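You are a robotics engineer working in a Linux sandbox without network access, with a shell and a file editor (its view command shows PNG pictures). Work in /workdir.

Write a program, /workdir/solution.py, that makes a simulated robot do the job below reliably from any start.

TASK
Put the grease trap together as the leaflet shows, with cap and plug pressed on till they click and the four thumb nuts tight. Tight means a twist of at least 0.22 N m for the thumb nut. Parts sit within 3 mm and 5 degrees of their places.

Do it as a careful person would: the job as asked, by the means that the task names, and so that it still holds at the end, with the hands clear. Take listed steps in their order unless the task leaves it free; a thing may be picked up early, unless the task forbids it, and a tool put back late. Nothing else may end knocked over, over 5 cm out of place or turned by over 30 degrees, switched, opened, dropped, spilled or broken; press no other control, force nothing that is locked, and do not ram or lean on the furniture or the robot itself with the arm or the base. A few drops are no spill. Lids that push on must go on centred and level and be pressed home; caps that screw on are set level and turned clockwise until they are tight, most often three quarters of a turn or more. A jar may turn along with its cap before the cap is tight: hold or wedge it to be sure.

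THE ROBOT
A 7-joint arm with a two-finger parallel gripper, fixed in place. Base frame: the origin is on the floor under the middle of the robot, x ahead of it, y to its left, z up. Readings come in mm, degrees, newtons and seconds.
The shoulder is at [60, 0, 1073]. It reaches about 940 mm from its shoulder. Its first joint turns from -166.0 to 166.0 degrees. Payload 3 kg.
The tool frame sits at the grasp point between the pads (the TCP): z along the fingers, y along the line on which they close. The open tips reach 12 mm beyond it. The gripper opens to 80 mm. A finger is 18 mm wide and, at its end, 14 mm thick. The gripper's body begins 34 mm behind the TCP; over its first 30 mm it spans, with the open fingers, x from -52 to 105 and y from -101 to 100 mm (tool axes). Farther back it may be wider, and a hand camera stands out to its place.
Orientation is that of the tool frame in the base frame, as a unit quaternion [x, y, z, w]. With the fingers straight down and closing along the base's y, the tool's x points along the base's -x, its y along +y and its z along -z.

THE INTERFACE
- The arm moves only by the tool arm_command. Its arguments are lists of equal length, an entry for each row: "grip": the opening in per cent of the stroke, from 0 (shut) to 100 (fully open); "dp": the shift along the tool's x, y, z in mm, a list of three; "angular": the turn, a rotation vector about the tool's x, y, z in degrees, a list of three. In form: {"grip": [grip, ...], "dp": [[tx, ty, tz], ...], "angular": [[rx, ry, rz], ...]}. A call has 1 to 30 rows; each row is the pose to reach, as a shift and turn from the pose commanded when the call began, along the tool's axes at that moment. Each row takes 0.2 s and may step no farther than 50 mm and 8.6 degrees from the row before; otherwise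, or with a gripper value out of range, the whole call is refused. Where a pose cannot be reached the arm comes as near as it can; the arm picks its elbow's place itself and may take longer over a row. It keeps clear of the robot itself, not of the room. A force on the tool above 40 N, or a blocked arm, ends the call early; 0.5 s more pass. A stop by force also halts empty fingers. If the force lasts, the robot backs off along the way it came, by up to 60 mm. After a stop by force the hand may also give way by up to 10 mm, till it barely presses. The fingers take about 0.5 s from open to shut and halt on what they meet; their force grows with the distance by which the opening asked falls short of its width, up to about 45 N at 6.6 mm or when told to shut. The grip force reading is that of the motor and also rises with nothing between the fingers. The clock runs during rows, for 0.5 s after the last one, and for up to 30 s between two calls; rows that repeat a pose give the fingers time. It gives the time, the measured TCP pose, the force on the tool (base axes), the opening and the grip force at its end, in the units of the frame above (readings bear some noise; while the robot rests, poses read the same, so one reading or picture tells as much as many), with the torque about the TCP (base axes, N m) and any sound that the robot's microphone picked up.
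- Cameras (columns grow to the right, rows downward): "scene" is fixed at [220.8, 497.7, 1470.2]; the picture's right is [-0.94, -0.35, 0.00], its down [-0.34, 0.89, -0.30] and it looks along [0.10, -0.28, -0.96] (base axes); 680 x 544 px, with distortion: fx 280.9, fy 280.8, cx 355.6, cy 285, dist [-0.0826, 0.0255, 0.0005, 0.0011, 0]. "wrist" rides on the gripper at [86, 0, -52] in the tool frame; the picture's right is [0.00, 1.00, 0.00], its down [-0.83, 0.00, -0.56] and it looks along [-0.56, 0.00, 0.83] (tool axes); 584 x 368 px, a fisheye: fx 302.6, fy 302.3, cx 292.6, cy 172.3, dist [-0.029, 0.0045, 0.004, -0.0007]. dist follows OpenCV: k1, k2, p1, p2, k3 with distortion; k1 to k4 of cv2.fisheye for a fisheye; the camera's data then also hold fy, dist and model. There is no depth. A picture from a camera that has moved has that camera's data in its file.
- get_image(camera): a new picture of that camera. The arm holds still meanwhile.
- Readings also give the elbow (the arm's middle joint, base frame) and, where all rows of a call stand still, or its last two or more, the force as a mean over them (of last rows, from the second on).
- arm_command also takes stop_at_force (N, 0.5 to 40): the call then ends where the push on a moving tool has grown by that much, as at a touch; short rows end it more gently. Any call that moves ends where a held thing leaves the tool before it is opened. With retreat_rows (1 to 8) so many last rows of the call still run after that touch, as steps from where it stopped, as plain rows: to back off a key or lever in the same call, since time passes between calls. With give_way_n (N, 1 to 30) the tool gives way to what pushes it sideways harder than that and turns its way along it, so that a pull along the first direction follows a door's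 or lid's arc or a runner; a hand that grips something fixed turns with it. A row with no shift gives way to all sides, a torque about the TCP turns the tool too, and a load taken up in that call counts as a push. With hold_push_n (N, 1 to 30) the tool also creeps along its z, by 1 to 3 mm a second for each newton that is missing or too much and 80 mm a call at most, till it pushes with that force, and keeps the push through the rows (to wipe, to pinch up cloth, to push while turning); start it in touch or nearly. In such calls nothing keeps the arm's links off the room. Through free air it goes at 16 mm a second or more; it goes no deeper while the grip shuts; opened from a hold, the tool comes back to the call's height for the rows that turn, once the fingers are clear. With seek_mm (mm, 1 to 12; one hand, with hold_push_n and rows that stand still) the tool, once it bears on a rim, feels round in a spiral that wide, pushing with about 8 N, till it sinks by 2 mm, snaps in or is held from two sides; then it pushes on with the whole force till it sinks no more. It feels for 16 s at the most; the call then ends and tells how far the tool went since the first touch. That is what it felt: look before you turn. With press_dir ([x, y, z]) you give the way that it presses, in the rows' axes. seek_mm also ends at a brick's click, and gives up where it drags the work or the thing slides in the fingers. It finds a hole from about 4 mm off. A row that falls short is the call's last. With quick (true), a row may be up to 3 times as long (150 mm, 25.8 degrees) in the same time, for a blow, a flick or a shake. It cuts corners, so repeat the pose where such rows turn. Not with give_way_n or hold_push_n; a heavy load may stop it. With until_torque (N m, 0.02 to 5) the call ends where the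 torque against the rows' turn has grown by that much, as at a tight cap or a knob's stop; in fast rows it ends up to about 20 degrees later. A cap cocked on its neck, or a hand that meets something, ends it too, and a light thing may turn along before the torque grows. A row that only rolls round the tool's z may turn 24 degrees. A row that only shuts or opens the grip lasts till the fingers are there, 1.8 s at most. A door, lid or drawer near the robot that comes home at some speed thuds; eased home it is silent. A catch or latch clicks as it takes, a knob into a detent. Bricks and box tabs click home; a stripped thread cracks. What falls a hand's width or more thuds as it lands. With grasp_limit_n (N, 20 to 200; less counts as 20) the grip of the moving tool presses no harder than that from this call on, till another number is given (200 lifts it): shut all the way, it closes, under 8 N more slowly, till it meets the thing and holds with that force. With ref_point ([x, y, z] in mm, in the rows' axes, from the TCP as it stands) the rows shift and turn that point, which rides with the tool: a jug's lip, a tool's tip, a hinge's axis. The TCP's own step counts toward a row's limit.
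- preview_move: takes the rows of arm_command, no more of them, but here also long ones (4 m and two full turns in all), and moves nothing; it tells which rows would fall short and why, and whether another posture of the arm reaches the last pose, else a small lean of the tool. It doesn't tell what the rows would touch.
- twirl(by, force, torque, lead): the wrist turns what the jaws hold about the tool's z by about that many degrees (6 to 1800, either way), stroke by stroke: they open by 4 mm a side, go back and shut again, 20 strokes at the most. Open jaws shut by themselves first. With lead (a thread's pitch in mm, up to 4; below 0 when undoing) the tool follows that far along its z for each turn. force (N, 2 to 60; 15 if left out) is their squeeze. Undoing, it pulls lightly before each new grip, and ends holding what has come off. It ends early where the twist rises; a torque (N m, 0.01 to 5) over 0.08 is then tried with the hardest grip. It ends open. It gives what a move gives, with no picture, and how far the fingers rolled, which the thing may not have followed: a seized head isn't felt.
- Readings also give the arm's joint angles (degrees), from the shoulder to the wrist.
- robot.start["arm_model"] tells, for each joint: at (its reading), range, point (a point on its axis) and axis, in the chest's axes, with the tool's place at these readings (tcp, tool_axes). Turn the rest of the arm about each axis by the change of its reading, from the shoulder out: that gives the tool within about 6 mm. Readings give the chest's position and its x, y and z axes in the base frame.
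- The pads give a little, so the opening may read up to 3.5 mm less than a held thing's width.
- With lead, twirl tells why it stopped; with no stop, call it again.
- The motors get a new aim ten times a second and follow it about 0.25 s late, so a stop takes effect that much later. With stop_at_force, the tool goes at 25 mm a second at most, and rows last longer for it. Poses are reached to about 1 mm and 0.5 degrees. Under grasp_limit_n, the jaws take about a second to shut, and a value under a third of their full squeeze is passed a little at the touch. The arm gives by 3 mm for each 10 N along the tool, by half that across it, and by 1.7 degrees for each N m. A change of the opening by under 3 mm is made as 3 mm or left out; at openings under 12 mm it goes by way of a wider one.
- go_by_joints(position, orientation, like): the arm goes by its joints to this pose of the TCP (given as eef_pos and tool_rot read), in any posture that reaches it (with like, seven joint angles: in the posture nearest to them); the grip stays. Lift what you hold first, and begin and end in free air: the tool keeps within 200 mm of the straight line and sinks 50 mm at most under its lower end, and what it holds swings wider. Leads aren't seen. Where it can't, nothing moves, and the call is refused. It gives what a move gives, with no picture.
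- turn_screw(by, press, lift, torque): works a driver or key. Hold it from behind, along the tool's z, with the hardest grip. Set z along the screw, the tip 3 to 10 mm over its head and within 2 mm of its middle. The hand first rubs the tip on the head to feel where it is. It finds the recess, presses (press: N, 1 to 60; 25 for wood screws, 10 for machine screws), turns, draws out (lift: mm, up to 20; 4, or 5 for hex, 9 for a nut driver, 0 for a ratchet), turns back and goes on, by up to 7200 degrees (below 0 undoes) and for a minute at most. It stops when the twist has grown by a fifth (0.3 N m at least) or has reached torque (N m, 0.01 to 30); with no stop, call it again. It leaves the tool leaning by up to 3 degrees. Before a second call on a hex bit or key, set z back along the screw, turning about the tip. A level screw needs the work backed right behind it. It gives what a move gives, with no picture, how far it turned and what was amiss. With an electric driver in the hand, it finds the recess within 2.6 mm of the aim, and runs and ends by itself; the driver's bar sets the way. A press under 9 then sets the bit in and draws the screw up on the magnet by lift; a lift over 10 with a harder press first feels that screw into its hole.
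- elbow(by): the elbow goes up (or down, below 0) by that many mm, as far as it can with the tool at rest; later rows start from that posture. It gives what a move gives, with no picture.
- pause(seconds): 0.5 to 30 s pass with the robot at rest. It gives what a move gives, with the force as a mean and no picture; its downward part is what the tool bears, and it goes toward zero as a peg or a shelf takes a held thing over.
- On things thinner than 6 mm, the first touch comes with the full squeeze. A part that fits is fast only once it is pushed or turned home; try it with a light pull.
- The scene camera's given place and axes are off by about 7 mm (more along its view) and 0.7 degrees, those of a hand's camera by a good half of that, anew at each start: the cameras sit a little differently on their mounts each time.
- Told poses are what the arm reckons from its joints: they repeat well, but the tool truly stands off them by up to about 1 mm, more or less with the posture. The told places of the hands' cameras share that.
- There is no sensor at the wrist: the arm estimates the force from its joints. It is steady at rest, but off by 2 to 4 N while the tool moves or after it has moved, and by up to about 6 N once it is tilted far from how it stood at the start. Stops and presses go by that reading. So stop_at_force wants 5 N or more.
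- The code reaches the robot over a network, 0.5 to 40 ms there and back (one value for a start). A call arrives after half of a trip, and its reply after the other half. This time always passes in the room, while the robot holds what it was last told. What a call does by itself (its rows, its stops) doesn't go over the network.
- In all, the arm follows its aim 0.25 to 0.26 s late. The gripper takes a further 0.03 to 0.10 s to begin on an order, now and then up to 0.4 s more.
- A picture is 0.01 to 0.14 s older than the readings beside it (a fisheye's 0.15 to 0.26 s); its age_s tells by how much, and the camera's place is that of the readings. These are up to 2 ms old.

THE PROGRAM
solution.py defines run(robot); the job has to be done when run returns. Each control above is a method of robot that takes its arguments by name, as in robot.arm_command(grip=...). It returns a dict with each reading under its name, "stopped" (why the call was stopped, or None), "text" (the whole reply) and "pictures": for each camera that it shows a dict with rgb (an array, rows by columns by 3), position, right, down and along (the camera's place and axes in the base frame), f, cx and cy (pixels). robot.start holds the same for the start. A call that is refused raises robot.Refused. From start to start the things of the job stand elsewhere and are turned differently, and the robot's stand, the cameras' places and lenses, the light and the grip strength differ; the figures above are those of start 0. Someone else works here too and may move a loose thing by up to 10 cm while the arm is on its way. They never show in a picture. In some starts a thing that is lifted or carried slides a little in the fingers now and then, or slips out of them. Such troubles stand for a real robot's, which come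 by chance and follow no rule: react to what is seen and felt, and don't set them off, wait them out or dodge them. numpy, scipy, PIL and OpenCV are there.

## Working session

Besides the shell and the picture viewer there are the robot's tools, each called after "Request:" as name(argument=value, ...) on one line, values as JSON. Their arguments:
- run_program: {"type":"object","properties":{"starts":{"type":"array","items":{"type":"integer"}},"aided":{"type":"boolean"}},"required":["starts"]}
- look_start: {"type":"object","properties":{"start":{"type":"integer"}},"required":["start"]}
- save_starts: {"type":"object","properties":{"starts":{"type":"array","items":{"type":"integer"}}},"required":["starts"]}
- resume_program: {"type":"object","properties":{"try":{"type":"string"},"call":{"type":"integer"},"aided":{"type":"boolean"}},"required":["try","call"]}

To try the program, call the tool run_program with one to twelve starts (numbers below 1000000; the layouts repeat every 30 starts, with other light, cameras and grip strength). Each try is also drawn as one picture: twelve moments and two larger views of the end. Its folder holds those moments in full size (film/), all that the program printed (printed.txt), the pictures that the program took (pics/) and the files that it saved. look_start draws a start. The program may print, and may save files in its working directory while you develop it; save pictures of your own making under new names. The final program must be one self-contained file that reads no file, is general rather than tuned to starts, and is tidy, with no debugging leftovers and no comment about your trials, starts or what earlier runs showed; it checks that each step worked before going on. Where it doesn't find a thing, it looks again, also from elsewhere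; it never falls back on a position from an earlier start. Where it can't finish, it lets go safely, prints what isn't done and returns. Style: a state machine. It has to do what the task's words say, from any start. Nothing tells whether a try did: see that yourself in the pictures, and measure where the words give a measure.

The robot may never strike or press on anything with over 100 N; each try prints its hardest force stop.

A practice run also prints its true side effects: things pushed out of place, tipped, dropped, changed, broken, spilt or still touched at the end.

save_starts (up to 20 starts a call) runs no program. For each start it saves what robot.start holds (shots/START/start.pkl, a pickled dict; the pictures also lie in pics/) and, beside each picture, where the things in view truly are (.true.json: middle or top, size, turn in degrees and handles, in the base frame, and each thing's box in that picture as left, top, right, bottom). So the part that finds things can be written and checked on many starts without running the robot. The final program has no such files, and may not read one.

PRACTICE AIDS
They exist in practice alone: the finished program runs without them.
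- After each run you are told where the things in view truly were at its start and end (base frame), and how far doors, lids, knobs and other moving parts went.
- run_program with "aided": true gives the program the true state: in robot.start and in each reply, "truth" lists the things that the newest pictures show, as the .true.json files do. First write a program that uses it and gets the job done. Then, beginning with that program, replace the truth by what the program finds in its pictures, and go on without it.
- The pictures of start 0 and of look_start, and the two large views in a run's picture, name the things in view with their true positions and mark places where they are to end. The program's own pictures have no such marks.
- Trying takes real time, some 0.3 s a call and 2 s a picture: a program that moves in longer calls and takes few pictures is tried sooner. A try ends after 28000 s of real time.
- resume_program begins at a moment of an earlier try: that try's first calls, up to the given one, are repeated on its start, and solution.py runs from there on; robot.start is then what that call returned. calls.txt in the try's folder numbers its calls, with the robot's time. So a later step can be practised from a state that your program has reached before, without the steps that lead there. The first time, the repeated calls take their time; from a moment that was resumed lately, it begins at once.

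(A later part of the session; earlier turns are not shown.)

```bash
cd /workdir && cat src/f_job.py
```

```text
# ---------------------------------------------------------------- the job

AWKWARD = 8.0                # a washer that would cost more to take is towed to a better place first


class Stuck(Exception):
    """The job can't be taken any further."""


def viewpoints(point, height, back):
    """Poses from which the hand's camera has a point in view, each from another side."""
    poses = []
    for spin in (0, 90, -60, 45, 135, -30, 180):
        ahead = yawed(azimuth(point) + spin)[:, 0]
        pose = drawn_in((at_height(point - back * ahead, height), hand_axes(bearing(ahead))), WRIST_FAR - 10)
        if in_reach(pose) and apart(pose[0], SHOULDER) > 280 and (point - pose[0]) @ ahead > back - 40:
            poses.append(pose)
    return poses or [from_polar([azimuth(point), 300, height, 180, 0, 0])]


class Job:
    """A state machine: each state is a method that does its share and returns the next state."""

    def __init__(self, robot):
        self.robot, self.arm, self.bench = robot, Arm(robot), Bench()
        self.mount = np.zeros(6)
        self.steps = []              # what is still to do
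        self.tries = Counter()
        self.views = []              # the pictures in which the trap, and later the part at hand, was measured
        self.grasp = None
        self.held = None             # the part's pose in the tool's frame, while it is in the hand
        self.yaws = None             # the held part's turns about its seat
        self.thread = None           # of the nut that was turned last

    def run(self):
        state = self.survey
        try:
            while state:
                state = self.advance(state)
        except (Stuck, self.robot.Refused) as trouble:
            self.give_up(trouble)

    def advance(self, state):
        try:
            return state()
        except Slipped:
            return self.lost

    @property
    def step(self):
        return self.steps[0]

    @property
    def kind(self):
        return self.steps[0].kind

    def attempt(self, what, limit):
        """Counts the attempts at something within the present step, up to a limit."""
        key = what, *self.steps[:1]
        self.tries[key] += 1
        if self.tries[key] > limit:
            raise Stuck(f"{limit} attempts to {what} have failed")
        return self.tries[key]

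    # ---- moving and looking

    def safe_height(self):
        return OVER_ALL + max(15.0, np.linalg.norm(self.held[0]) if self.held else 0.0)

    def travel(self, pose, exactly=True):
        """Goes to a pose, passing over all that stands on the bench."""
        for extra in (0, 0, 50):
            stopped = self.arm.travel(pose, self.safe_height() + extra)
            if (stopped or not self.held) and self.arm.straighten(self.safe_height() + 55):
                stopped = self.arm.travel(pose, self.safe_height() + extra)
            if not stopped or (stopped == SHORT and not exactly):
                return
        raise Stuck("the arm's way is blocked")

    def look(self):
        picture = self.robot.get_image(camera="wrist")["pictures"]["wrist"]
        return View(picture, self.arm.pose[0], self.arm.opening, self.mount)

    def look_at(self, point, variant=0, height=1040.0, back=70.0):
        poses = viewpoints(point, max(height, self.safe_height()), back)
        poses = [pose for pose in poses if not self.bench.hides(carry(pose, CAMERA_PLACE), point)] or poses
        self.travel(poses[variant % len(poses)], exactly=False)
        return self.hide_held(self.look())

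    def hide_held(self, view):
        if self.held:
            view.hide(carry(compose(view.tool, self.held), corners(*self.kind.extent + [[-3], [3]])))
        return view

    def track_trap(self, view):
        """Corrects the trap's pose from a picture; False if that doesn't show it where it was."""
        edges, rise = (rim_edges, 0.0) if self.bench.wanted(LID) else (lid_edges, LID_Z)
        fit = Fit([view], edges, shifted(self.bench.trap, UP * rise), (2, 2, 0, 0, 0, 0.7), (5, 3, 2))
        if fit.support > 0.6 and fit.shown > 0.12:
            self.bench.trap = shifted(fit.pose, -UP * rise)
            return True
        return False

    def locate_trap(self):
        """Looks at the trap from above, and follows it if it has been moved."""
        for variant in range(6):
            old = self.bench.trap
            view = self.look_at(old[0], variant, 1060.0 + 40 * (variant > 0))
            kind, z = (TRAP, TABLE) if self.bench.wanted(LID) else (LID, TABLE + LID_Z)
            for (place, axes), score in sightings(kind, view, z, 0.0 if self.steps else 6.0):
                if score > 0.6 and apart(place, old[0]) < 170:
                    self.bench.trap = standing(*place[:2], wrap(bearing(axes[:, 0]), bearing(old[1][:, 0]) - 90, 180))
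                    if not self.steps:
                        return
                    break
            if self.track_trap(view) and apart(self.bench.trap[0], old[0]) < 5:
                return
        raise Stuck("the trap isn't to be seen")

    def measure(self, thing):
        """Looks at a loose thing from two sides; False if it isn't there."""
        self.views = [self.look_at(thing.middle, 2 * thing.visits + side) for side in (0, 1)]
        for view in self.views:
            self.bench.note(view)
        return thing.confirm(self.views, thing.kind in self.bench.astray) and thing in self.bench.things

    def measure_held(self, view):
        """Corrects the part's pose in the hand from a picture; False if it has slid too far to tell."""
        expected = compose(view.tool, self.held)
        if self.kind in (CAP, PLUG, WASHER, NUT):
            fit = Fit([view], hub_edges if self.kind is NUT else self.kind.edges, expected, (3, 1, 0, 0, 0, 0), (8, 5, 2.5))
            return fit.support > 0.35 and apart(fit.pose[0], expected[0]) < 3.0
        freedom = (4, 4, 4, 3, 3, 3) if self.kind is LID or self.grasp.roll else (4, 1, 4, 1, 4, 1)
        for tip, sag in [(t, s) for s in (0, 6) for t in (0, 4, -4, 9, -9)]:
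            guess = compose(view.tool, compose((np.array([0.0, 0.0, sag]), turn([0, tip, 0])), self.held))
            fit = Fit([view], self.kind.edges, guess, freedom, (10, 6, 4, 2.5))
            if fit.support > 0.68:
                self.held = compose(inverse(view.tool), fit.pose)
                return True
        return False

    def shows_seated(self, view, step):
        target = step.target(self.bench.trap)
        fit = fit_part(step.kind, [view], target, 1.0, 3.0)
        return fit.support > (0.3 if step.kind in PLATES else 0.48) and np.linalg.norm(fit.pose[0] - target[0]) < 3.5

    def in_place(self, step):
        """Whether a picture from one of several sides shows a step's part on its seat."""
        for variant in range(3):
            view = self.look_at(step.target(self.bench.trap)[0], variant, 1010.0, 30.0)
            if step.kind is not LID and not self.track_trap(view):
                self.locate_trap()
            elif self.shows_seated(view, step):
                return True
        return False

    def over_seat(self):
        return compose(self.arm.pose, self.held)[0][2] - TABLE - self.step.seat[2]

    def let_go(self):
        self.arm.least_opening, self.held, self.yaws = 0.0, None, None
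        self.arm.send([self.arm.pose])
        self.arm.grip(self.kind.width + JAW_PLAY)

    def withdraw(self, grasp):
        self.arm.along([pose for pose in grasp.way_out() if pose[0][2] > self.arm.aim[0][2]] or [self.arm.aim], 20)

    # ---- states: getting to know the bench

    def survey(self):
        """Looks round for the trap's rim, from farther out if the near views leave a doubt."""
        least = 0.85 - 0.1 * self.attempt("find the trap", 3)
        self.views, seen = [], []
        for angle, radius in [(a, 370) for a in (100, 70, 40, 10, -20)] + [(a, 560) for a in (-10, 20, 50, 80)]:
            self.travel(from_polar([angle, radius, 1080, 0, 0, 0]), exactly=False)
            self.views.append(self.look())
            seen += sightings(TRAP, self.views[-1], TABLE, 6.0)
            pose, score = max(seen, key=lambda sighting: sighting[1], default=(None, 0.0))
            if len(self.views) >= 5 and score > least:
                self.bench.trap = standing(*pose[0][:2], bearing(pose[1][:, 0]))
                return self.calibrate
        return self.survey

    def calibrate(self):
        """Finds the camera's error and the trap's pose together, from views all round the empty trap."""
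        self.attempt("measure the trap", 4)
        centre, views = self.bench.trap[0], []
        for spin, back, height in ((90, 60, 1060), (-90, 60, 1060), (0, 60, 1060), (0, 0, 965)):
            ahead = yawed(azimuth(centre) + spin)[:, 0]
            pose = at_height(centre - back * ahead, height), hand_axes(bearing(ahead))
            self.travel(drawn_in(pose, WRIST_FAR - 4), exactly=False)
            views.append(self.look())
        rough = Fit(views, rim_edges, self.bench.trap, (9, 9, 0, 0, 0, 3), (14, 9, 6, 4, 3), np.zeros(6))
        ends = [spun(rough.pose, angle) for angle in (0, 180)]
        socket = ring(20.7, [SOCKET[2]], SOCKET)
        blue = [np.mean([np.nan_to_num(view.read("is blue", carry(end, socket)[None])) for view in views]) for end in ends]
        fit = Fit(views, empty_trap_edges, ends[np.argmax(blue)], (9, 9, 0, 0, 0, 3), (10, 6, 4, 3, 2), np.zeros(6))
        if np.ptp(blue) < 0.15 or min(map(fit.support_in, views)) < 0.5:
            with suppress(Stuck):
                self.locate_trap()
                return self.calibrate
            return self.survey
        self.mount, self.bench.trap = fit.change[6:], fit.pose
        for view in self.views + views[:3]:
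            view.remount(self.mount)
            self.bench.note(view)
        self.steps = leaflet(self.bench.trap)
        return self.find

    def search(self):
        """Looks over the bench, place by place, till a new part of the wanted kind shows, upright or not."""
        bench, variant = self.bench, self.attempt("search for it", 3) - 1
        bench.astray.add(self.kind)
        places = [from_polar([azimuth(bench.trap[0]) + a, r, TABLE, 0, 0, 0])[0] for r in (400, 620, 800) for a in (-50, -25, 0, 22, 44)]
        places += list(carry(bench.trap, [(0, 0, LID_Z), (210, 0, 0), (-210, 0, 0), (0, 160, 0), (0, -160, 0)]))
        while places:
            places.sort(key=lambda place: apart(place, self.arm.pose[0]))
            bench.note(self.look_at(places.pop(0), variant))
            if any(thing.belief > SURE and not thing.visits for thing in bench.ranked(self.kind)):
                return self.find
        for thing in bench.things:
            thing.visits = 0
        return self.find

    def gather(self):
        """While the pipe is still loose: has it tow out any washer that lies too far behind the trap for the hand."""
        bench = self.bench
        if self.attempt("gather the washers", 4) == 1:
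            for side in (-100, 100):
                bench.note(self.look_at(bench.trap[0] + yawed(azimuth(bench.trap[0])) @ [180, side, 0]))
        for washer in bench.found(WASHER) if self.tries["gather the washers", self.step] < 4 else []:
            far = apart(washer.middle, SHOULDER) > 760
            if far and self.measure(washer) and awkwardness(bench, washer) > AWKWARD:
                self.steps.insert(0, Step(PIPE, tuple(carry(inverse(bench.trap), washer.pose[0] + 3 * UP)), tows=washer))
                break
        return self.bring if self.held else self.find

    # ---- states: fetching a part

    def find(self):
        """Picks one of the wanted parts, those on the lid first and fallen ones last, and plans how to take it."""
        fresh = [thing for thing in self.bench.ranked(self.kind) if thing.visits < 4]
        things = [thing for thing in fresh[:self.bench.wanted(self.kind)] if thing.belief > SURE]
        if not things and (not fresh or self.attempt("follow a faint sighting", 18) % 6 == 1):
            return self.search
        self.attempt("find it", 30)
        things = [t for t in things if t.level >= ON_LID] or [t for t in things if not t.fallen] or things or fresh[:1]
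        choice = plan_grasp(self.step, self.bench, things) if len(things) > 1 else None
        thing = choice.thing if choice else things[0]
        self.grasp = plan_grasp(self.step, self.bench, [thing]) if self.measure(thing) else None
        return self.approach if self.grasp else self.find

    def approach(self):
        """Goes down to just over the part, and looks whether it is still there."""
        thing, way = self.grasp.thing, self.grasp.way_out(HOVER)
        self.arm.gap = self.kind.width + JAW_PLAY
        self.travel(way[-1], exactly=False)
        if self.arm.along(way[::-1], 12, stop_at_force=12):
            return self.back_off
        view, play = self.look(), float(tilt(thing.pose) > 0.1)
        fit = fit_part(self.kind, [view] + (self.views if self.kind in PLATES else []), thing.pose, 5.0, 2 * play, 5 * play)
        if fit.support_in(view) < 0.5 or apart(fit.pose[0], thing.pose[0]) > 7:
            return self.back_off
        thing.pose = fit.pose
        return self.take

    def take(self):
        arm, grasp, kind = self.arm, self.grasp, self.kind
        way, skew = grasp.way_out(0.0, HOVER), np.sin(np.radians(grasp.roll))
        if arm.along(way[::-1], 4, stop_at_force=10):
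            return self.back_off
        arm.grip(0.0)
        askew = abs(skew) + (0.0 if grasp.thing.fallen else np.sin(np.radians(tilt(grasp.thing.pose))))
        if not max(kind.width - 5, kind.width / 2) < arm.opening < kind.width + 2.5 + 25 * askew:
            self.let_go()
            return self.back_off
        arm.least_opening, arm.sounds = kind.width / 2, ""
        place, axes = grasp.held()
        self.held = place - (arm.pose[0] - way[0][0]) @ way[0][1] * [1, 0, 1], axes
        self.bench.taken(grasp.thing)
        # Jaws that lean sideways tilt a plate; the hand yields by as much, so that its stand stays where it is.
        give = -kind.hold * skew * (kind in PLATES) * at_height(way[0][1][:, 1], 0.0)
        way, rest = ([drawn_in(shifted(pose, give)) for pose in part] for part in (way, grasp.way_out(HOVER)))
        if arm.along(way, 5, stop_at_force=25) not in (None, SHORT):
            return self.leave
        stopped = arm.along(rest, 25)
        return self.set_down if grasp.aside or stopped not in (None, SHORT) else self.bring

    def leave(self):
        """The part doesn't come free: lowers it again, and lets go."""
        self.arm.line(self.grasp.pose(), 3, stop_at_force=10)
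        self.let_go()
        self.attempt("lift it", 3)
        self.bench.things.append(self.grasp.thing)
        return self.back_off

    def back_off(self):
        self.grasp.thing.failed.append(self.grasp.pose())
        self.bench.astray.add(self.kind)
        self.withdraw(self.grasp)
        return self.find if self.bench.possible(self.grasp.thing) else self.retake

    def set_down(self):
        """Stands the part on the bench, to take it afresh."""
        self.stand_on_bench()
        self.attempt("get a good hold of it", 8)
        self.locate_trap()
        return self.find

    def stand_on_bench(self):
        arm, kind, plan = self.arm, self.kind, plan_set_down(self.bench, self.grasp)
        if kind.period:
            way = [compose(pose, compose(plan.held(), inverse(self.held))) for pose in plan.way_out()]
        else:
            lowest = carry(compose(plan.pose(), self.held), kind.body)[:, 2].min()
            way = [shifted(pose, UP * (plan.thing.level - lowest)) for pose in plan.way_out()]
        way = [drawn_in(pose) for pose in way]
        if arm.aim[0][2] > way[-1][0][2] - 5 or apart(arm.aim[0], way[0][0]) > 100:
            self.travel(way[-1], exactly=False)
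        way = [pose for pose in way[::-1] if pose[0][2] <= arm.aim[0][2] + 1] or [arm.aim]
        if not arm.along(way[:-2] or [arm.aim], 12, stop_at_force=10):
            arm.along(way[-2:] + [shifted(way[-1], -UP * 4)], 3, stop_at_force=7)
        middle = middle_of(kind, compose(arm.pose, self.held))
        self.let_go()
        self.bench.things.append(Thing(kind, plan.thing.pose if kind.period else standing(*middle[:2], z=plan.thing.level), 1.5))
        self.withdraw(plan)

    def lost(self):
        """The part has slipped out of the fingers: it may have fallen onto its seat, or onto the bench."""
        where = self.arm.pose[0]
        self.let_go()
        self.attempt("keep hold of it", 5)
        self.bench.astray.add(self.kind)
        if apart(where, self.grasp.thing.pose[0]) < 90:
            self.withdraw(self.grasp)
        self.bench.note(self.look_at(at_height(where, TABLE), height=1080.0))
        if apart(where, self.step.target(self.bench.trap)[0]) > (190 if self.kind.period else 70):
            return self.find
        return self.retake if self.step.early or self.step.tows else self.check

    def retake(self):
        """Takes hold again of a part that has stopped short of its place or askew; if it isn't there, it has fallen off."""
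        self.attempt("fit it", 4)
        step, bench = self.step, self.bench
        target = step.target(bench.trap)
        self.views = [self.look_at(target[0], side, 1040.0, 30.0) for side in (0, 1)]
        fits = [fit_part(step.kind, self.views, shifted(target, UP * over), 6.0, 6.0, 5.0) for over in np.arange(0, step.hover, 11)]
        for view in self.views if step.kind.period else []:
            fits += [fit for fit in askew_fits(step.kind, view, self.views, target[0][2]) if apart(fit.pose[0], target[0]) < 150]
        fit = best_of(fits)
        bench.astray.add(step.kind)
        for view in self.views:
            bench.note(view)
        if fit.support < 0.55:
            return self.find
        bench.things.append(Thing(step.kind, fit.pose, 1.5))
        self.grasp = plan_grasp(step, bench, bench.things[-1:])
        return self.approach if self.grasp else self.find

    # ---- states: fitting a part

    def hand(self, over):
        return hand_at(self.step, self.bench.trap, self.held, self.yaws[0], over)

    def can_place(self):
        cost, self.yaws = plan_placing(self.step, self.bench, self.held, None if self.yaws is None else self.yaws[0])
        return cost < 100

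    def bring(self):
        """Holds the part over its seat, and looks at how it sits in the hand and where the trap is."""
        if not self.can_place():
            return self.set_down
        self.travel(drawn_in(self.hand(self.step.hover)))
        view = self.look()
        may_retake = self.kind not in PLATES and self.tries["get a good hold of it", self.step] < 4
        if not self.measure_held(view) and may_retake:
            return self.set_down
        if self.kind is not LID and not self.step.tows and not self.track_trap(self.hide_held(view)):
            self.locate_trap()
        if self.kind is NUT and not (self.shows_seated(view, self.washer_step()) or self.in_place(self.washer_step())):
            return self.step_back
        if not self.can_place():
            return self.set_down
        hover = drawn_in(self.hand(self.step.hover))
        if apart(hover[0], self.arm.aim[0]) > 12 or angle_between(hover, self.arm.aim) > 8:
            self.travel(hover)
        self.arm.line(hover, 4)
        return self.tow if self.step.tows else self.insert

    def washer_step(self):
        return next(step for step in self.bench.done if step.kind is WASHER and step.seat[:2] == self.step.seat[:2])

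    def step_back(self):
        """The washer has left the nut's stud: puts the nut down, to fit the washer again first."""
        self.stand_on_bench()
        self.attempt("keep its washer on the stud", 3)
        self.steps.insert(0, self.washer_step())
        self.bench.done.remove(self.step)
        self.bench.astray.add(WASHER)
        self.bench.note(self.look_at(self.step.target(self.bench.trap)[0]))
        return self.find

    def tow(self):
        """Feels the pipe down over the washer, and draws that along."""
        arm, washer, start = self.arm, self.step.tows, self.hand(0.0)
        route = plan_towing(self.bench, washer, start, self.held)
        arm.line(shifted(start, UP * 14), 12, stop_at_force=10)
        for offset in [0 * UP] + [yawed(angle + 18 * r)[:, 0] * r for r in (1.8, 3.4) for angle in range(0, 360, 60)]:
            arm.along([shifted(start, offset + UP * 11), shifted(start, offset - UP)], 2, stop_at_force=6)
            if self.over_seat() < 2.5:
                arm.along([shifted(pose, offset) for pose in route], 8, stop_at_force=12)
                washer.pose = standing(*compose(arm.pose, self.held)[0][:2])
                break
            arm.line(shifted(arm.aim, UP * 5), 3)
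        arm.line(drawn_in(shifted(arm.aim, UP * 30)), 8)
        self.steps.pop(0)
        self.yaws = None
        return self.gather

    def seated(self):
        """Whether the held part is down; a plate that has slid in the fingers gets there sooner than expected."""
        play = 22.0 if self.kind in PLATES else {NUT: 1.6, CAP: 3.0, PLUG: 3.0}.get(self.kind, 5.0)
        return self.over_seat() < self.step.early + play

    def push_down(self, force):
        if not self.seated():
            self.arm.line(shifted(self.arm.aim, UP * (self.step.early - 4 - self.over_seat())), 3, stop_at_force=force)

    def insert(self):
        step, arm = self.step, self.arm
        arm.along([self.hand(step.hover - 10), self.hand(step.early - 4)], 3, stop_at_force=8)
        self.push_down(8)
        if not self.seated():
            arm.send([arm.aim] * 5, hold_push_n=8, seek_mm=4, press_dir=(-UP @ arm.aim[1]).tolist())
            self.push_down(6)
        if self.kind in PLATES and not self.seated() and self.over_seat() < 105:
            arm.grip(self.kind.width + JAW_PLAY)    # a plate that is askew in its guides comes straight when it is let go
            arm.grip(0.0)
            self.push_down(8)
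        if self.kind is NUT:
            return self.screw if 4.5 < self.over_seat() < 11.5 else self.draw_out
        return self.release if self.seated() else self.draw_out

    def draw_out(self):
        self.arm.line(drawn_in(shifted(self.arm.aim, UP * (self.step.hover - self.over_seat()))), 8)
        count = self.attempt("seat it", 6)
        if self.kind is LID or (self.kind not in PLATES and count % 2 == 0):
            return self.set_down
        self.locate_trap()
        return self.bring

    def release(self):
        self.let_go()
        self.arm.line(drawn_in(shifted(self.arm.aim, UP * 30)), 10)
        return self.press if self.kind in PRESSED else self.check

    def press(self):
        """Pushes the part home with the finger tips, harder each time; a cap or a plug has to click."""
        arm, gap = self.arm, 14.0 if self.kind is PIPE else 0.0
        home = plan_press(self.step, self.bench, gap)
        above = drawn_in(shifted(home, UP * (self.step.early + 10)))
        pushes = (lambda: arm.along([shifted(home, -UP * 14)], 1.2, stop_at_force=30),
                  lambda: arm.send([arm.aim] * 15, hold_push_n=30),
                  lambda: arm.send([shifted(home, -UP * 18)] * 2))
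        arm.gap = gap
        self.travel(above)
        for push in pushes:
            arm.along([shifted(home, UP * (self.step.early + 3))], 4, stop_at_force=10)
            push()
            down = arm.pose[0][2] - home[0][2] < 2.5
            arm.line(above, 8)
            if down and (self.kind is PIPE or "snap" in arm.sounds or "click" in arm.sounds):
                return self.check
        return self.retake

    def screw(self):
        """Runs the nut down loosely. None is tightened before all hold their washers, which the strain can throw off."""
        place, axes = self.step.target(self.bench.trap)
        self.thread = Thread(self.arm, self.held, bearing(axes[:, 0]) + self.yaws, place[2])
        if self.thread.run_down(LOOSE_RUN):
            return self.release
        self.thread.undo()
        return self.draw_out

    def tighten(self):
        """Takes hold again of a nut that has been run down: one round makes all snug, the next makes them tight."""
        arm = self.arm
        nut = self.thread = self.step.thread
        self.attempt("tighten it", 3)
        if not self.in_place(self.step):
            return self.tighten
        arm.gap = NUT.width + JAW_PLAY
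        nut.foot, nut.angle = at_height(self.step.target(self.bench.trap)[0], nut.foot[2]), nut.first
        above = drawn_in(shifted(nut.hand(nut.first), UP * 30))
        self.travel(above)
        if not arm.line(nut.hand(nut.first), 4, stop_at_force=10):
            arm.grip(0.0)
        turned = abs(arm.opening - NUT.width) < 5 and nut.turn_on()
        self.let_go()
        arm.line(drawn_in(shifted(arm.aim, UP * 30)), 10)
        return self.check if turned else self.tighten

    def check(self):
        if not self.in_place(self.step):
            return self.tighten if self.step.thread else self.retake
        step = self.steps.pop(0)
        self.bench.done += [] if step.thread else [step]
        if step.kind is NUT and not self.thread.tight:
            x, y, _ = carry(inverse(self.bench.trap), self.thread.foot)
            self.steps.append(Step(NUT, (x, y, step.seat[2]), thread=self.thread))
        for thing in self.bench.things:
            thing.visits = 0
        if not self.steps:
            return self.finish
        return self.tighten if self.step.thread else self.gather if self.kind is PIPE else self.find

    def finish(self):
        self.clear_hand()
        print("The grease trap is together.")

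    def clear_hand(self):
        self.arm.line(drawn_in(shifted(self.arm.aim, UP * max(1080 - self.arm.aim[0][2], 0.0))), 30)

    def give_up(self, trouble):
        with suppress(Stuck, Slipped, self.robot.Refused):
            if self.held:
                self.stand_on_bench()
        self.arm.grip(min(self.arm.opening + JAW_PLAY, STROKE))
        self.clear_hand()
        left = [("tighten the " if step.thread else "fit the ") + step.kind.name for step in self.steps if not step.tows]
        print(f"Not finished: {trouble}. Still to do: {', '.join(left) or 'everything'}.")


def run(robot):
    Job(robot).run()
```

```bash
cd /workdir && cat dev/dlog.py; cat dev/ev.sh; cat dev/tr.py; cat dev/vlib.py
```

```text
# ---- development logging
import pickle,time,sys as _sys,traceback,builtins
np.set_printoptions(precision=1,suppress=True,linewidth=200)
_LOG=open('log.txt','w')
def print(*a): builtins.print(*a,file=_LOG,flush=True)
_KN=('time_s','eef_pos','tool_rot','ft_force','wrist_torque','opening','grasp_force','joint angles','elbow','chest position','chest axes','mean force','stops so far',"joints allow a turn about the tool's z of")
_G=dict(n=0,calls=0,state='',job=None)
_TEST={}
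_read=Arm.read
def _read2(self,o):
    r=_read(self,o); _G['calls']+=1
    ex=[l[:150] for l in o['text'].split('\n') if l.split(':')[0] not in _KN and 'as much as was asked' not in l and not l.startswith('truth')]
    if ex: print('      >>',o['time_s'],self.pose[0],np.array(o['ft_force']),'open',o['opening'],ex)
    return r
Arm.read=_read2
def _look(self):
    o=self.robot.get_image(camera='wrist'); pic=o['pictures']['wrist']; a=self.arm; _G['n']+=1; _G['calls']+=1
    name=f"v{_G['n']:03d}_{_G['state']}"; P=dict(pic); P['rgb']=cv2.imencode('.png',pic['rgb'])[1]
    pickle.dump(dict(pic=P,p=a.pose[0],quat=a.reply['tool_rot'],opening=a.opening,truth=o.get('truth'),mount=self.mount,trap=self.bench.trap,held=self.held,kind=self.kind.name if self.steps else None,seat=self.step.seat if self.steps else None,
        things=[(t.kind.name,t.pose,t.belief) for t in self.bench.things],vacant=[(t.kind.name,t.pose,t.belief) for t in self.bench.vacant],done=len(self.bench.done),astray=[k.name for k in self.bench.astray]),open(name+'.pkl','wb'))
    print('    look',name,a.pose[0],'spin %.0f'%to_polar(a.pose)[3],'err',a.pose[0]-a.aim[0],'q3',a.reply['joint angles'][2])
    if o.get('truth') and self.held:
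        T=[t for t in o['truth'] if self.kind.name.split()[-1] in t['name'] and np.linalg.norm(np.array(t['centre'])-a.pose[0])<100]
        for t in T: print('      truth held',carry(inverse(compose(a.pose,self.held)),t['centre']),t['tilt'],t['name'])
    if o.get('truth') and self.steps and (self.kind in self.bench.astray or _G['state']=='gather') and not _G['state'] in ('search','bring'):
        for t in o['truth']:
            if ('washer' if _G['state']=='gather' else self.kind.name.split()[-1]) in t['name']: print('      truth',t['name'],t['centre'],'tilt',t['tilt'],'local',carry(inverse(self.bench.trap),t['centre']))
    return View(pic,a.pose[0],a.opening,self.mount)
Job.look=_look
_fit=Fit.__init__
def _fit2(self,*a,**k):
    _fit(self,*a,**k); f=_sys._getframe(1); who=f.f_code.co_name
    if who in ('track_trap','measure_held','calibrate'): print('      fit',who,self.change[:6],'sup %.2f shown %.2f'%(self.support,self.shown),*([self.change[6:].round(2).tolist()] if self.mount is not None else []))
    elif who=='support_in': print('      view sup %.2f'%self.support)
Fit.__init__=_fit2
def _wrapfit(fn):
    def g(*a,**k):
        r=fn(*a,**k); who=_sys._getframe(1).f_code.co_name
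        if who not in ('sightings','<genexpr>'): print('     ',fn.__name__,who,r.pose[0],'tilt %.0f'%tilt(r.pose),r.change[:6],'sup %.2f shown %.2f'%(r.support,r.shown))
        return r
    return g
fit_part=_wrapfit(fit_part); fit_fallen=_wrapfit(fit_fallen)
_note=Bench.note
def _note2(self,view):
    old={id(t):t.belief for t in self.things}; _note(self,view)
    print('      noted',*[f'{t.kind.name.split()[0][:4]}({t.pose[0][0]:.0f},{t.pose[0][1]:.0f}{"F"*t.fallen}{"L"*int(t.level>850)}){t.belief:.2f}' for t in self.things if t.belief!=old.get(id(t)) and max(t.belief,old.get(id(t),0))>.15])
Bench.note=_note2
_swing=Thread.swing
def _swing2(self,angle,step,**o):
    r=_swing(self,angle,step,**o); a=self.arm
    print(f'      load {self.load():.2f} turned {self.turned:.0f} step {step:.0f} t {a.reply["time_s"]} F',np.array(a.reply['ft_force']),'open',a.opening,'d',compose(a.pose,self.held)[0]-self.foot,'da %.1f'%wrap(bearing(compose(a.pose,self.held)[1][:,0])-self.angle)); return r
Thread.swing=_swing2
_SUM=[]
class _Rob:
    """practice only: lets go of a carried part at a random row, to try the recoveries"""
    def __init__(s,robot,job): s.r,s.job,s.fuse,s.left=robot,job,None,list(_TEST.get('drops',())); s.rng=np.random.default_rng(int(robot.start['pictures']['wrist']['rgb'].astype(int).sum())+_TEST.get('seed',0))
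    def __getattr__(s,k): return getattr(s.r,k)
    def arm_command(s,**k):
        j=s.job; a=j.arm
        if j.steps and j.held and j.kind.name in s.left and _G['state'] in ('take','bring') and not j.step.tows and not k.get('stop_at_force') and not a.gap:
            if s.fuse is None: s.fuse=int(s.rng.integers(3,21))
            n=len(k['dp'])
            if s.fuse<n or _G['state']=='bring':
                i=max(min(s.fuse,n-2),0); s.fuse=None; s.left.remove(j.kind.name); _SUM.append('FORCED:'+j.kind.name)
                m=min(i+4,n); g=100*(j.kind.width+8)/STROKE
                o=s.r.arm_command(grip=[0.0]*i+[g]*(m-i),dp=k['dp'][:m],angular=k['angular'][:m])
                a.read(o); a.aim=a.pose
                a.read(s.r.arm_command(grip=[0.0],dp=[[0,0,0]],angular=[[0,0,0]]))
                raise Slipped
            s.fuse-=n
        return s.r.arm_command(**k)
def _trim(self):
    if _TEST.get('only') and self.steps and not _G.get('trimmed'):
        _G['trimmed']=1; names=list(_TEST['only']); keep=[]
        for st in self.steps:
            if st.kind.name in names: names.remove(st.kind.name); keep.append(st)
        self.steps=keep
    if _TEST.get('only'): self.steps=[st for st in self.steps if not st.thread]
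def _run(self):
    state=self.survey; t0=time.time()
    if _TEST: self.arm.robot=_Rob(self.robot,self)
    while state:
        try:
            _trim(self)
            if _G.get('trimmed') and not self.steps: state=self.finish
            _G['state']=n=state.__name__; a=self.arm
            extra=''
            if n=='approach': g=self.grasp; extra=f"at {g.thing.pose[0]} tilt {tilt(g.thing.pose):.0f} pitch {g.pitch} roll {g.roll} off {g.offset:.0f} slant {g.slant} swerve {g.swerve} aside {g.aside} spin {to_polar(g.pose())[3]:.0f} room {g.room(g.way_out(),self.bench.obstacles(g.thing)):.0f}"
            if n in ('bring','set_down'): extra=f"held {self.held[0]} open {a.opening} F {np.array(a.reply['ft_force'])}"
            if n in ('release','screw','draw_out'): extra=f"over {self.over_seat():.1f} F {np.array(a.reply['ft_force'])} xy {carry(inverse(self.step.target(self.bench.trap)),compose(a.pose,self.held)[0])[:2]}"
            if n=='check': extra=f'sounds {a.sounds}'
            if n=='lost': extra=f'at {a.pose[0]} local {carry(inverse(self.bench.trap),a.pose[0])}'
            if n in ('set_down','lost','draw_out','back_off','search','retake','step_back','tow','leave') or n=='tighten' and self.tries['tighten it',self.step]: _SUM.append(n+':'+self.kind.name.split()[0])
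            print(f"[{a.reply['time_s']:.0f}s c{_G['calls']} {time.time()-t0:.0f}r] {n} {self.kind.name if self.steps else ''} {extra}")
            state=self.advance(state)
        except Exception as trouble:
            if not isinstance(trouble,Stuck): print(traceback.format_exc())
            self.give_up(trouble); state=None; _SUM.append('STUCK:'+repr(trouble))
            if len(self.steps)>1 and self.kind is not LID and sum('STUCK' in x for x in _SUM)<3:
                if self.step.tows or self.step.thread: self.steps.pop(0)
                else:
                    for _ in range(2 if self.kind is PIPE else 1): self.bench.done.append(self.steps.pop(0))
                self.held=self.yaws=None; self.arm.least_opening=0; state=self.tighten if self.step.thread else self.find
    builtins.print('SUMMARY',round(time.time()-t0),'r',self.arm.reply['time_s'],'s',' '.join(_SUM),'left',len(self.steps))
    print('SUMMARY',round(time.time()-t0),'r',self.arm.reply['time_s'],'s',' '.join(_SUM),'left',len(self.steps))
Job.run=_run
#!/bin/sh
# usage: ev.sh run from to : compact log between two call numbers
f=runs/$1/log.txt; [ -f $f ] || f=runs/$1/printed.txt
awk -v a=$2 -v b=$3 '/^\[[0-9]+s c/{split($2,x,"c");c=x[2]+0} c>=a&&c<=b' $f | grep -v "^      load " | cut -c1-${4:-210}
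import pickle,glob,sys,numpy as np
# tr.py run [word]: prints each new truth position of things over a run
r=sys.argv[1]; words=sys.argv[2:]; last=[]
for f in sorted(glob.glob(f'/workdir/runs/{r}/v*.pkl')):
    d=pickle.load(open(f,'rb'))
    for t in d['truth'] or []:
        if words and not any(w in t['name'] for w in words): continue
        if np.linalg.norm(np.array(t['centre'])-d['p'])<90 and d['held']: continue
        if not any(l[0]==t['name'] and np.linalg.norm(np.subtract(t['centre'],l[1]))<2.5 and abs(t['tilt']-l[2])<3 for l in last):
            last.append((t['name'],t['centre'],t['tilt']))
            if 'survey' not in f and 'calib' not in f: print(f.split('/')[-1][:-4],t['name'],t['centre'],'tilt',t['tilt'])
import sys,glob,pickle,time,os
for f in sorted(glob.glob('/workdir/src/[a-e]*.py')): exec(compile(open(f).read(),f,'exec'))
np.set_printoptions(precision=2,suppress=True,linewidth=170)
def load(f,mount=None,told=False):
    d=pickle.load(open(f,'rb'))
    if d['pic']['rgb'].ndim<3: d['pic']['rgb']=cv2.imdecode(d['pic']['rgb'],1)
    mount=d.get('mount',np.zeros(6)) if mount is None else mount
    v=View(d['pic'],d['p'],d['opening'],mount); v.d=d; v.name=f
    if told: v.told=(np.array(d['pic']['position']),v.told[1]); v.remount(mount)
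    return v
def truth(run):
    T={}
    for t in pickle.load(open(run+'/truth.pk','rb')): T.setdefault(t['name'],[]).append(standing(*t['centre'][:2],t['yaw']))
    return T
def draw(v,model,pose,sc=3,crop=None,mask=False):
    im=np.clip(v.rgb[:,:,::-1],0,255); im=(255*(im/255.)**.75).astype(np.uint8)
    if mask: im[v.clear==0]//=2
    im=cv2.resize(im,None,fx=sc,fy=sc,interpolation=cv2.INTER_CUBIC); pts=[]
    for e in model(carry(inverse(pose),v.eye)):
        uv=(v.project(carry(pose,e.points))+.5)*sc-.5; pts.append(uv); cl=trace(v,pose,e,2.5)[2]
        for p,c in zip(uv,cl): cv2.circle(im,tuple(np.round(p).astype(int)),1,(0,255,0) if c>.5 else (0,0,255),-1)
    if crop:
        c=np.vstack(pts).mean(0); im=cv2.getRectSubPix(im,crop,tuple(map(float,c)))
    return im
def tile(ims,cols,out='tmp/a.png'):
    ims=list(ims)
    while len(ims)%cols: ims.append(np.zeros_like(ims[0]))
    cv2.imwrite(out,np.vstack([np.hstack(ims[k:k+cols]) for k in range(0,len(ims),cols)]))
def pp(pose): return np.r_[pose[0],bearing(pose[1][:,0])]

def shapefit(items,make,x0,reaches=(6,4,3,2,2,2),prior=None,verbose=True,mount=None):
    """items: (view,pose); make(x,eye,k)->edges. fits the shape parameters; mount(x,k) may give the mount of item k"""
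    x=np.array(x0,float)+1e-3; x0=x.copy(); pr=np.full(len(x),20.) if prior is None else np.array(prior,float)
    three=make.__code__.co_argcount==3
    mk=(lambda x,e,k:make(x,e,k)) if three else (lambda x,e,k:make(x,e))
    for reach in reaches:
        M=[]
        for k,(v,pose) in enumerate(items):
            if mount: v.remount(mount(x,k))
            eye=carry(inverse(pose),v.eye); es=mk(x,eye,k); tr=[trace(v,pose,e,reach) for e in es]
            f,n,cl,sh=[np.concatenate(p) for p in zip(*tr)]
            M.append((v,pose,eye,f,n,cl*np.concatenate([np.full(len(e.points),e.weight) for e in es])))
        def res(x):
            r=[]
            for k,(v,pose,eye,found,normal,cl) in enumerate(M):
                if mount: v.remount(mount(x,k))
                P=np.vstack([e.points for e in mk(x,eye,k)]); r.append(((v.project(carry(pose,P))-found)*normal).sum(1))
            return np.concatenate(r)
        r=res(x); J=np.column_stack([(res(x+1e-5*e)-r)*1e5 for e in np.eye(len(x))]); cl=np.concatenate([m[-1] for m in M]); st=0*x; sc=max(.5,reach/4)
        for wd in (3*sc,2*sc,sc,sc,sc):
            w=cl/(1+((r+J@st)/wd)**2)**2; H=(J.T*w)@J+np.diag(pr**-2)
            st=-np.linalg.solve(H,(J.T*w)@r+(x-x0)/pr**2)
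        x=x+st
    r=res(x)
    if verbose: print(x,'\nsd',np.sqrt(np.diag(np.linalg.inv(H)))*.4,'med',np.median(np.abs(r[cl>.5])))
    return x
```

```bash
cd /workdir && for s in 116 119 120 122 123 126 135 136 140 145 147 148; do echo "$s: $(tail -1 runs/032_start$s/log.txt | cut -c1-520)"; done; grep -n "cap" runs/032_start136/log.txt | grep -v noted | cut -c1-220 | head -70
```

```text
116: SUMMARY 1746 r 1267.2 s FORCED:dip pipe lost:dip back_off:dip set_down:dip set_down:dip search:dip search:dip STUCK:Stuck('30 attempts to find it have failed') FORCED:lid lost:lid FORCED:plug lost:plug back_off:washer FORCED:washer lost:washer FORCED:washer lost:washer FORCED:thumb nut lost:thumb left 0
119: SUMMARY 2832 r 2104.6 s search:dip FORCED:dip pipe lost:dip set_down:dip set_down:dip FORCED:cap lost:cap retake:cap back_off:cap back_off:cap back_off:cap back_off:cap search:cap search:cap back_off:cap back_off:cap back_off:cap back_off:cap back_off:cap back_off:cap back_off:cap back_off:cap search:cap back_off:cap STUCK:Stuck('30 attempts to find it have failed') FORCED:lid lost:lid FORCED:plug lost:plug search:plug set_down:plug set_down:plug lost:plug retake:plug retake:plug retake:plug retake:plug retake:plug
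120: SUMMARY 2268 r 1588.8 s FORCED:dip pipe lost:dip retake:dip FORCED:cap lost:cap retake:cap FORCED:lid lost:lid FORCED:plug lost:plug retake:plug search:plug back_off:plug back_off:plug back_off:plug back_off:plug search:plug back_off:plug back_off:plug back_off:plug back_off:plug search:plug back_off:plug back_off:plug back_off:plug back_off:plug back_off:plug back_off:plug back_off:plug back_off:plug search:plug STUCK:Stuck('3 attempts to search for it have failed') FORCED:washer lost:washer FORCED:washer lost:was
122: SUMMARY 3088 r 2425.4 s FORCED:dip pipe lost:dip retake:dip FORCED:cap lost:cap retake:cap back_off:cap back_off:cap back_off:cap back_off:cap search:cap search:cap back_off:cap back_off:cap back_off:cap back_off:cap search:cap back_off:cap back_off:cap back_off:cap back_off:cap STUCK:Stuck('30 attempts to find it have failed') FORCED:lid lost:lid FORCED:plug lost:plug back_off:plug back_off:plug back_off:plug back_off:plug search:plug back_off:plug back_off:plug back_off:plug back_off:plug search:plug back_off:plu
123: SUMMARY 1813 r 1270.5 s FORCED:dip pipe lost:dip search:dip back_off:dip search:dip search:dip set_down:dip set_down:dip FORCED:cap lost:cap FORCED:lid lost:lid retake:lid search:lid search:lid search:lid search:lid STUCK:Stuck('3 attempts to search for it have failed') left 5
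126: SUMMARY 1949 r 1450.9 s FORCED:dip pipe lost:dip back_off:dip set_down:dip FORCED:cap lost:cap set_down:cap set_down:cap set_down:cap set_down:cap retake:cap retake:cap retake:cap retake:cap retake:cap STUCK:Stuck('4 attempts to fit it have failed') FORCED:lid lost:lid back_off:plug FORCED:plug lost:plug retake:plug FORCED:washer lost:washer FORCED:washer lost:washer FORCED:thumb nut lost:thumb left 0
135: SUMMARY 2373 r 1860.6 s FORCED:dip pipe lost:dip set_down:dip back_off:cap FORCED:cap lost:cap retake:cap back_off:cap back_off:cap back_off:cap back_off:cap search:cap back_off:cap back_off:cap back_off:cap back_off:cap search:cap back_off:cap back_off:cap back_off:cap back_off:cap search:cap back_off:cap back_off:cap back_off:cap back_off:cap back_off:cap STUCK:Stuck('30 attempts to find it have failed') FORCED:lid lost:lid retake:lid search:lid search:lid search:lid search:lid STUCK:Stuck('3 attempts to search f
136: SUMMARY 1718 r 1241.2 s FORCED:dip pipe lost:dip set_down:dip FORCED:cap lost:cap set_down:cap set_down:cap retake:cap retake:cap retake:cap retake:cap retake:cap STUCK:Stuck('4 attempts to fit it have failed') FORCED:lid lost:lid FORCED:plug lost:plug retake:plug FORCED:washer lost:washer FORCED:washer lost:washer FORCED:thumb nut lost:thumb left 0
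140: SUMMARY 1476 r 1144.7 s FORCED:dip pipe lost:dip back_off:dip set_down:dip set_down:dip set_down:dip back_off:dip set_down:dip set_down:dip set_down:dip set_down:dip set_down:dip set_down:dip STUCK:Stuck('8 attempts to get a good hold of it have failed') FORCED:lid lost:lid retake:lid search:lid search:lid search:lid search:lid STUCK:Stuck('3 attempts to search for it have failed') left 5
145: SUMMARY 2530 r 1795.1 s search:dip FORCED:dip pipe lost:dip set_down:dip set_down:dip set_down:dip back_off:cap FORCED:cap lost:cap set_down:cap retake:cap retake:cap retake:cap retake:cap retake:cap STUCK:Stuck('4 attempts to fit it have failed') FORCED:lid lost:lid search:plug FORCED:plug lost:plug set_down:plug retake:plug retake:plug retake:plug retake:plug retake:plug STUCK:Stuck('4 attempts to fit it have failed') lost:washer FORCED:washer lost:washer retake:washer FORCED:washer lost:washer retake:washer FORC
147: SUMMARY 1828 r 1099.7 s FORCED:dip pipe lost:dip FORCED:cap lost:cap set_down:cap FORCED:lid lost:lid FORCED:plug lost:plug search:plug search:plug search:plug search:plug STUCK:Stuck('3 attempts to search for it have failed') FORCED:washer lost:washer retake:washer FORCED:washer lost:washer FORCED:thumb nut lost:thumb retake:thumb left 0
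148: SUMMARY 1884 r 1333.1 s FORCED:dip pipe lost:dip retake:dip FORCED:cap lost:cap retake:cap retake:cap set_down:cap set_down:cap lost:cap retake:cap retake:cap set_down:cap retake:cap STUCK:Stuck('4 attempts to fit it have failed') FORCED:lid lost:lid FORCED:plug lost:plug retake:plug FORCED:washer lost:washer FORCED:washer lost:washer FORCED:thumb nut lost:thumb left 0
47:      truth pipe cap [649.0, 264.0, 753.0] tilt 0 local [222.3 -53.7  13. ]
52:      truth pipe cap [649.0, 264.0, 753.0] tilt 0 local [222.3 -53.7  13. ]
55:      truth pipe cap [649.0, 264.0, 753.0] tilt 0 local [222.3 -53.7  13. ]
64:      truth pipe cap [649.0, 264.0, 753.0] tilt 0 local [222.3 -53.7  13. ]
71:      truth pipe cap [649.0, 264.0, 753.0] tilt 0 local [222.3 -53.7  13. ]
76:      truth pipe cap [649.0, 264.0, 753.0] tilt 0 local [222.2 -53.2  13. ]
79:      truth pipe cap [649.0, 264.0, 753.0] tilt 0 local [222.2 -53.2  13. ]
86:      truth pipe cap [649.0, 264.0, 753.0] tilt 0 local [222.2 -53.2  13. ]
101:      truth pipe cap [649.0, 264.0, 753.0] tilt 0 local [221.8 -54.1  13. ]
104:[238s c105 308r] find cap 
110:[244s c109 319r] approach cap at [648.7 263.4 740. ] tilt 0 pitch 4 roll 0 off 0 slant 0 swerve 0 aside False spin 60 room 8
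114:[256s c112 327r] take cap 
115:[268s c116 336r] bring cap held [ 1.8  0.  29.1] open 38.1 F [ 0.2 -0.7  0.6]
117:[271s c118 339r] lost cap at [634.1 308.5 974.1] local [180.3 -32.8 234.1]
119:      truth pipe cap [540.0, 280.0, 758.0] tilt 54 local [ 134.  -119.6   18. ]
121:[275s c123 345r] find cap 
123:      truth pipe cap [540.0, 280.0, 758.0] tilt 54 local [ 134.  -119.6   18. ]
125:      truth pipe cap [540.0, 280.0, 758.0] tilt 54 local [ 134.  -119.6   18. ]
131:[282s c127 357r] approach cap at [547.5 287.2 750.4] tilt 55 pitch 26 roll 0 off 0 slant 1 swerve 0 aside True spin 14 room 2
133:      truth pipe cap [540.0, 280.0, 758.0] tilt 54 local [ 134.  -119.6   18. ]
136:[297s c130 367r] take cap 
137:[309s c134 377r] set_down cap held [-8.7 -0.6 15.3] open 39.0 F [-1.3  1.4 -1.2]
139:      truth pipe cap [448.0, 221.0, 753.0] tilt 0 local [ 110.9 -226.4   13. ]
141:[333s c142 399r] find cap 
143:      truth pipe cap [448.0, 221.0, 753.0] tilt 0 local [ 111.6 -225.5   13. ]
145:      truth pipe cap [448.0, 221.0, 753.0] tilt 0 local [ 111.6 -225.5   13. ]
151:[339s c146 412r] approach cap at [448.3 220.3 740. ] tilt 0 pitch 0 roll 0 off 0 slant 0 swerve 0 aside False spin 10 room 12
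153:      truth pipe cap [448.0, 221.0, 753.0] tilt 0 local [ 111.6 -225.5   13. ]
156:[354s c149 422r] take cap 
157:[365s c153 432r] bring cap held [-0.2  0.  28.8] open 38.7 F [0.6 0.9 0.2]
159:      truth held [ 0.2 -0.1 12.9] 0 pipe cap
161:[369s c155 436r] set_down cap held [-0.2  0.  28.8] open 38.7 F [-0.9  1.7 -0.9]
163:      truth pipe cap [448.0, 222.0, 753.0] tilt 0 local [ 110.9 -224.8   13. ]
165:[390s c163 460r] find cap 
167:      truth pipe cap [448.0, 222.0, 753.0] tilt 0 local [ 109.8 -225.4   13. ]
169:      truth pipe cap [448.0, 222.0, 753.0] tilt 0 local [ 109.8 -225.4   13. ]
173:[400s c170 483r] approach cap at [447.3 221.4 740. ] tilt 0 pitch 0 roll 0 off 0 slant 0 swerve 0 aside False spin 10 room 12
175:      truth pipe cap [448.0, 222.0, 753.0] tilt 0 local [ 109.8 -225.4   13. ]
178:[414s c173 491r] take cap 
179:[426s c177 500r] bring cap held [ 0.   0.  29.2] open 38.7 F [-0.5  0.2 -1.6]
181:      truth held [ 0.4 -0.  12.9] 0 pipe cap
184:[431s c180 505r] insert cap 
185:[437s c181 511r] release cap over -0.7 F [0.1 0.2 1.7] xy [-0.3 -0.1]
186:[439s c184 514r] press cap 
187:[460s c194 543r] retake cap 
189:      truth pipe cap [601.0, 390.0, 870.0] tilt 0 local [ 98.8   1.3 130. ]
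191:      truth pipe cap [601.0, 390.0, 870.0] tilt 0 local [ 98.8   1.3 130. ]
202:[465s c198 566r] approach cap at [599.8 389.7 856.2] tilt 2 pitch -4 roll 0 off 0 slant 0 swerve 0 aside False spin 70 room 6
204:      truth pipe cap [601.0, 390.0, 870.0] tilt 0 local [ 98.8   1.3 130. ]
207:[474s c201 573r] take cap 
208:[485s c205 581r] bring cap held [-2.   0.  29.1] open 38.5 F [-1.1  0.3 -0.3]
210:      truth held [-0.8  0.4 14. ] 0 pipe cap
213:[487s c208 585r] insert cap 
214:[493s c209 591r] release cap over -1.1 F [-1.5  1.5  3. ] xy [-0.3  0.1]
215:[496s c212 593r] press cap 
216:[516s c222 618r] retake cap 
218:      truth pipe cap [601.0, 390.0, 870.0] tilt 0 local [ 98.9   1.  130. ]
220:      truth pipe cap [601.0, 390.0, 870.0] tilt 0 local [ 98.9   1.  130. ]
231:[522s c226 638r] approach cap at [601.3 389.3 856.7] tilt 1 pitch -4 roll 0 off 0 slant 0 swerve 0 aside False spin 70 room 6
233:      truth pipe cap [601.0, 390.0, 870.0] tilt 0 local [ 98.9   1.  130. ]
236:[531s c229 645r] take cap 
237:[541s c233 654r] bring cap held [-1.9  0.  28.9] open 38.0 F [0.5 1.4 0.9]
239:      truth held [-0.9 -0.5 13.1] 0 pipe cap
242:[544s c236 659r] insert cap 
243:[550s c237 665r] release cap over -0.8 F [-0.6  1.6  2.1] xy [0.4 0.5]
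244:[553s c240 668r] press cap 
245:[573s c250 694r] retake cap 
247:      truth pipe cap [601.0, 390.0, 870.0] tilt 0 local [ 99.1   1.2 130. ]
249:      truth pipe cap [601.0, 390.0, 870.0] tilt 0 local [ 99.1   1.2 130. ]
260:[578s c254 715r] approach cap at [601.6 388.9 856.7] tilt 3 pitch -4 roll 0 off 0 slant 0 swerve 0 aside False spin 70 room 6
```

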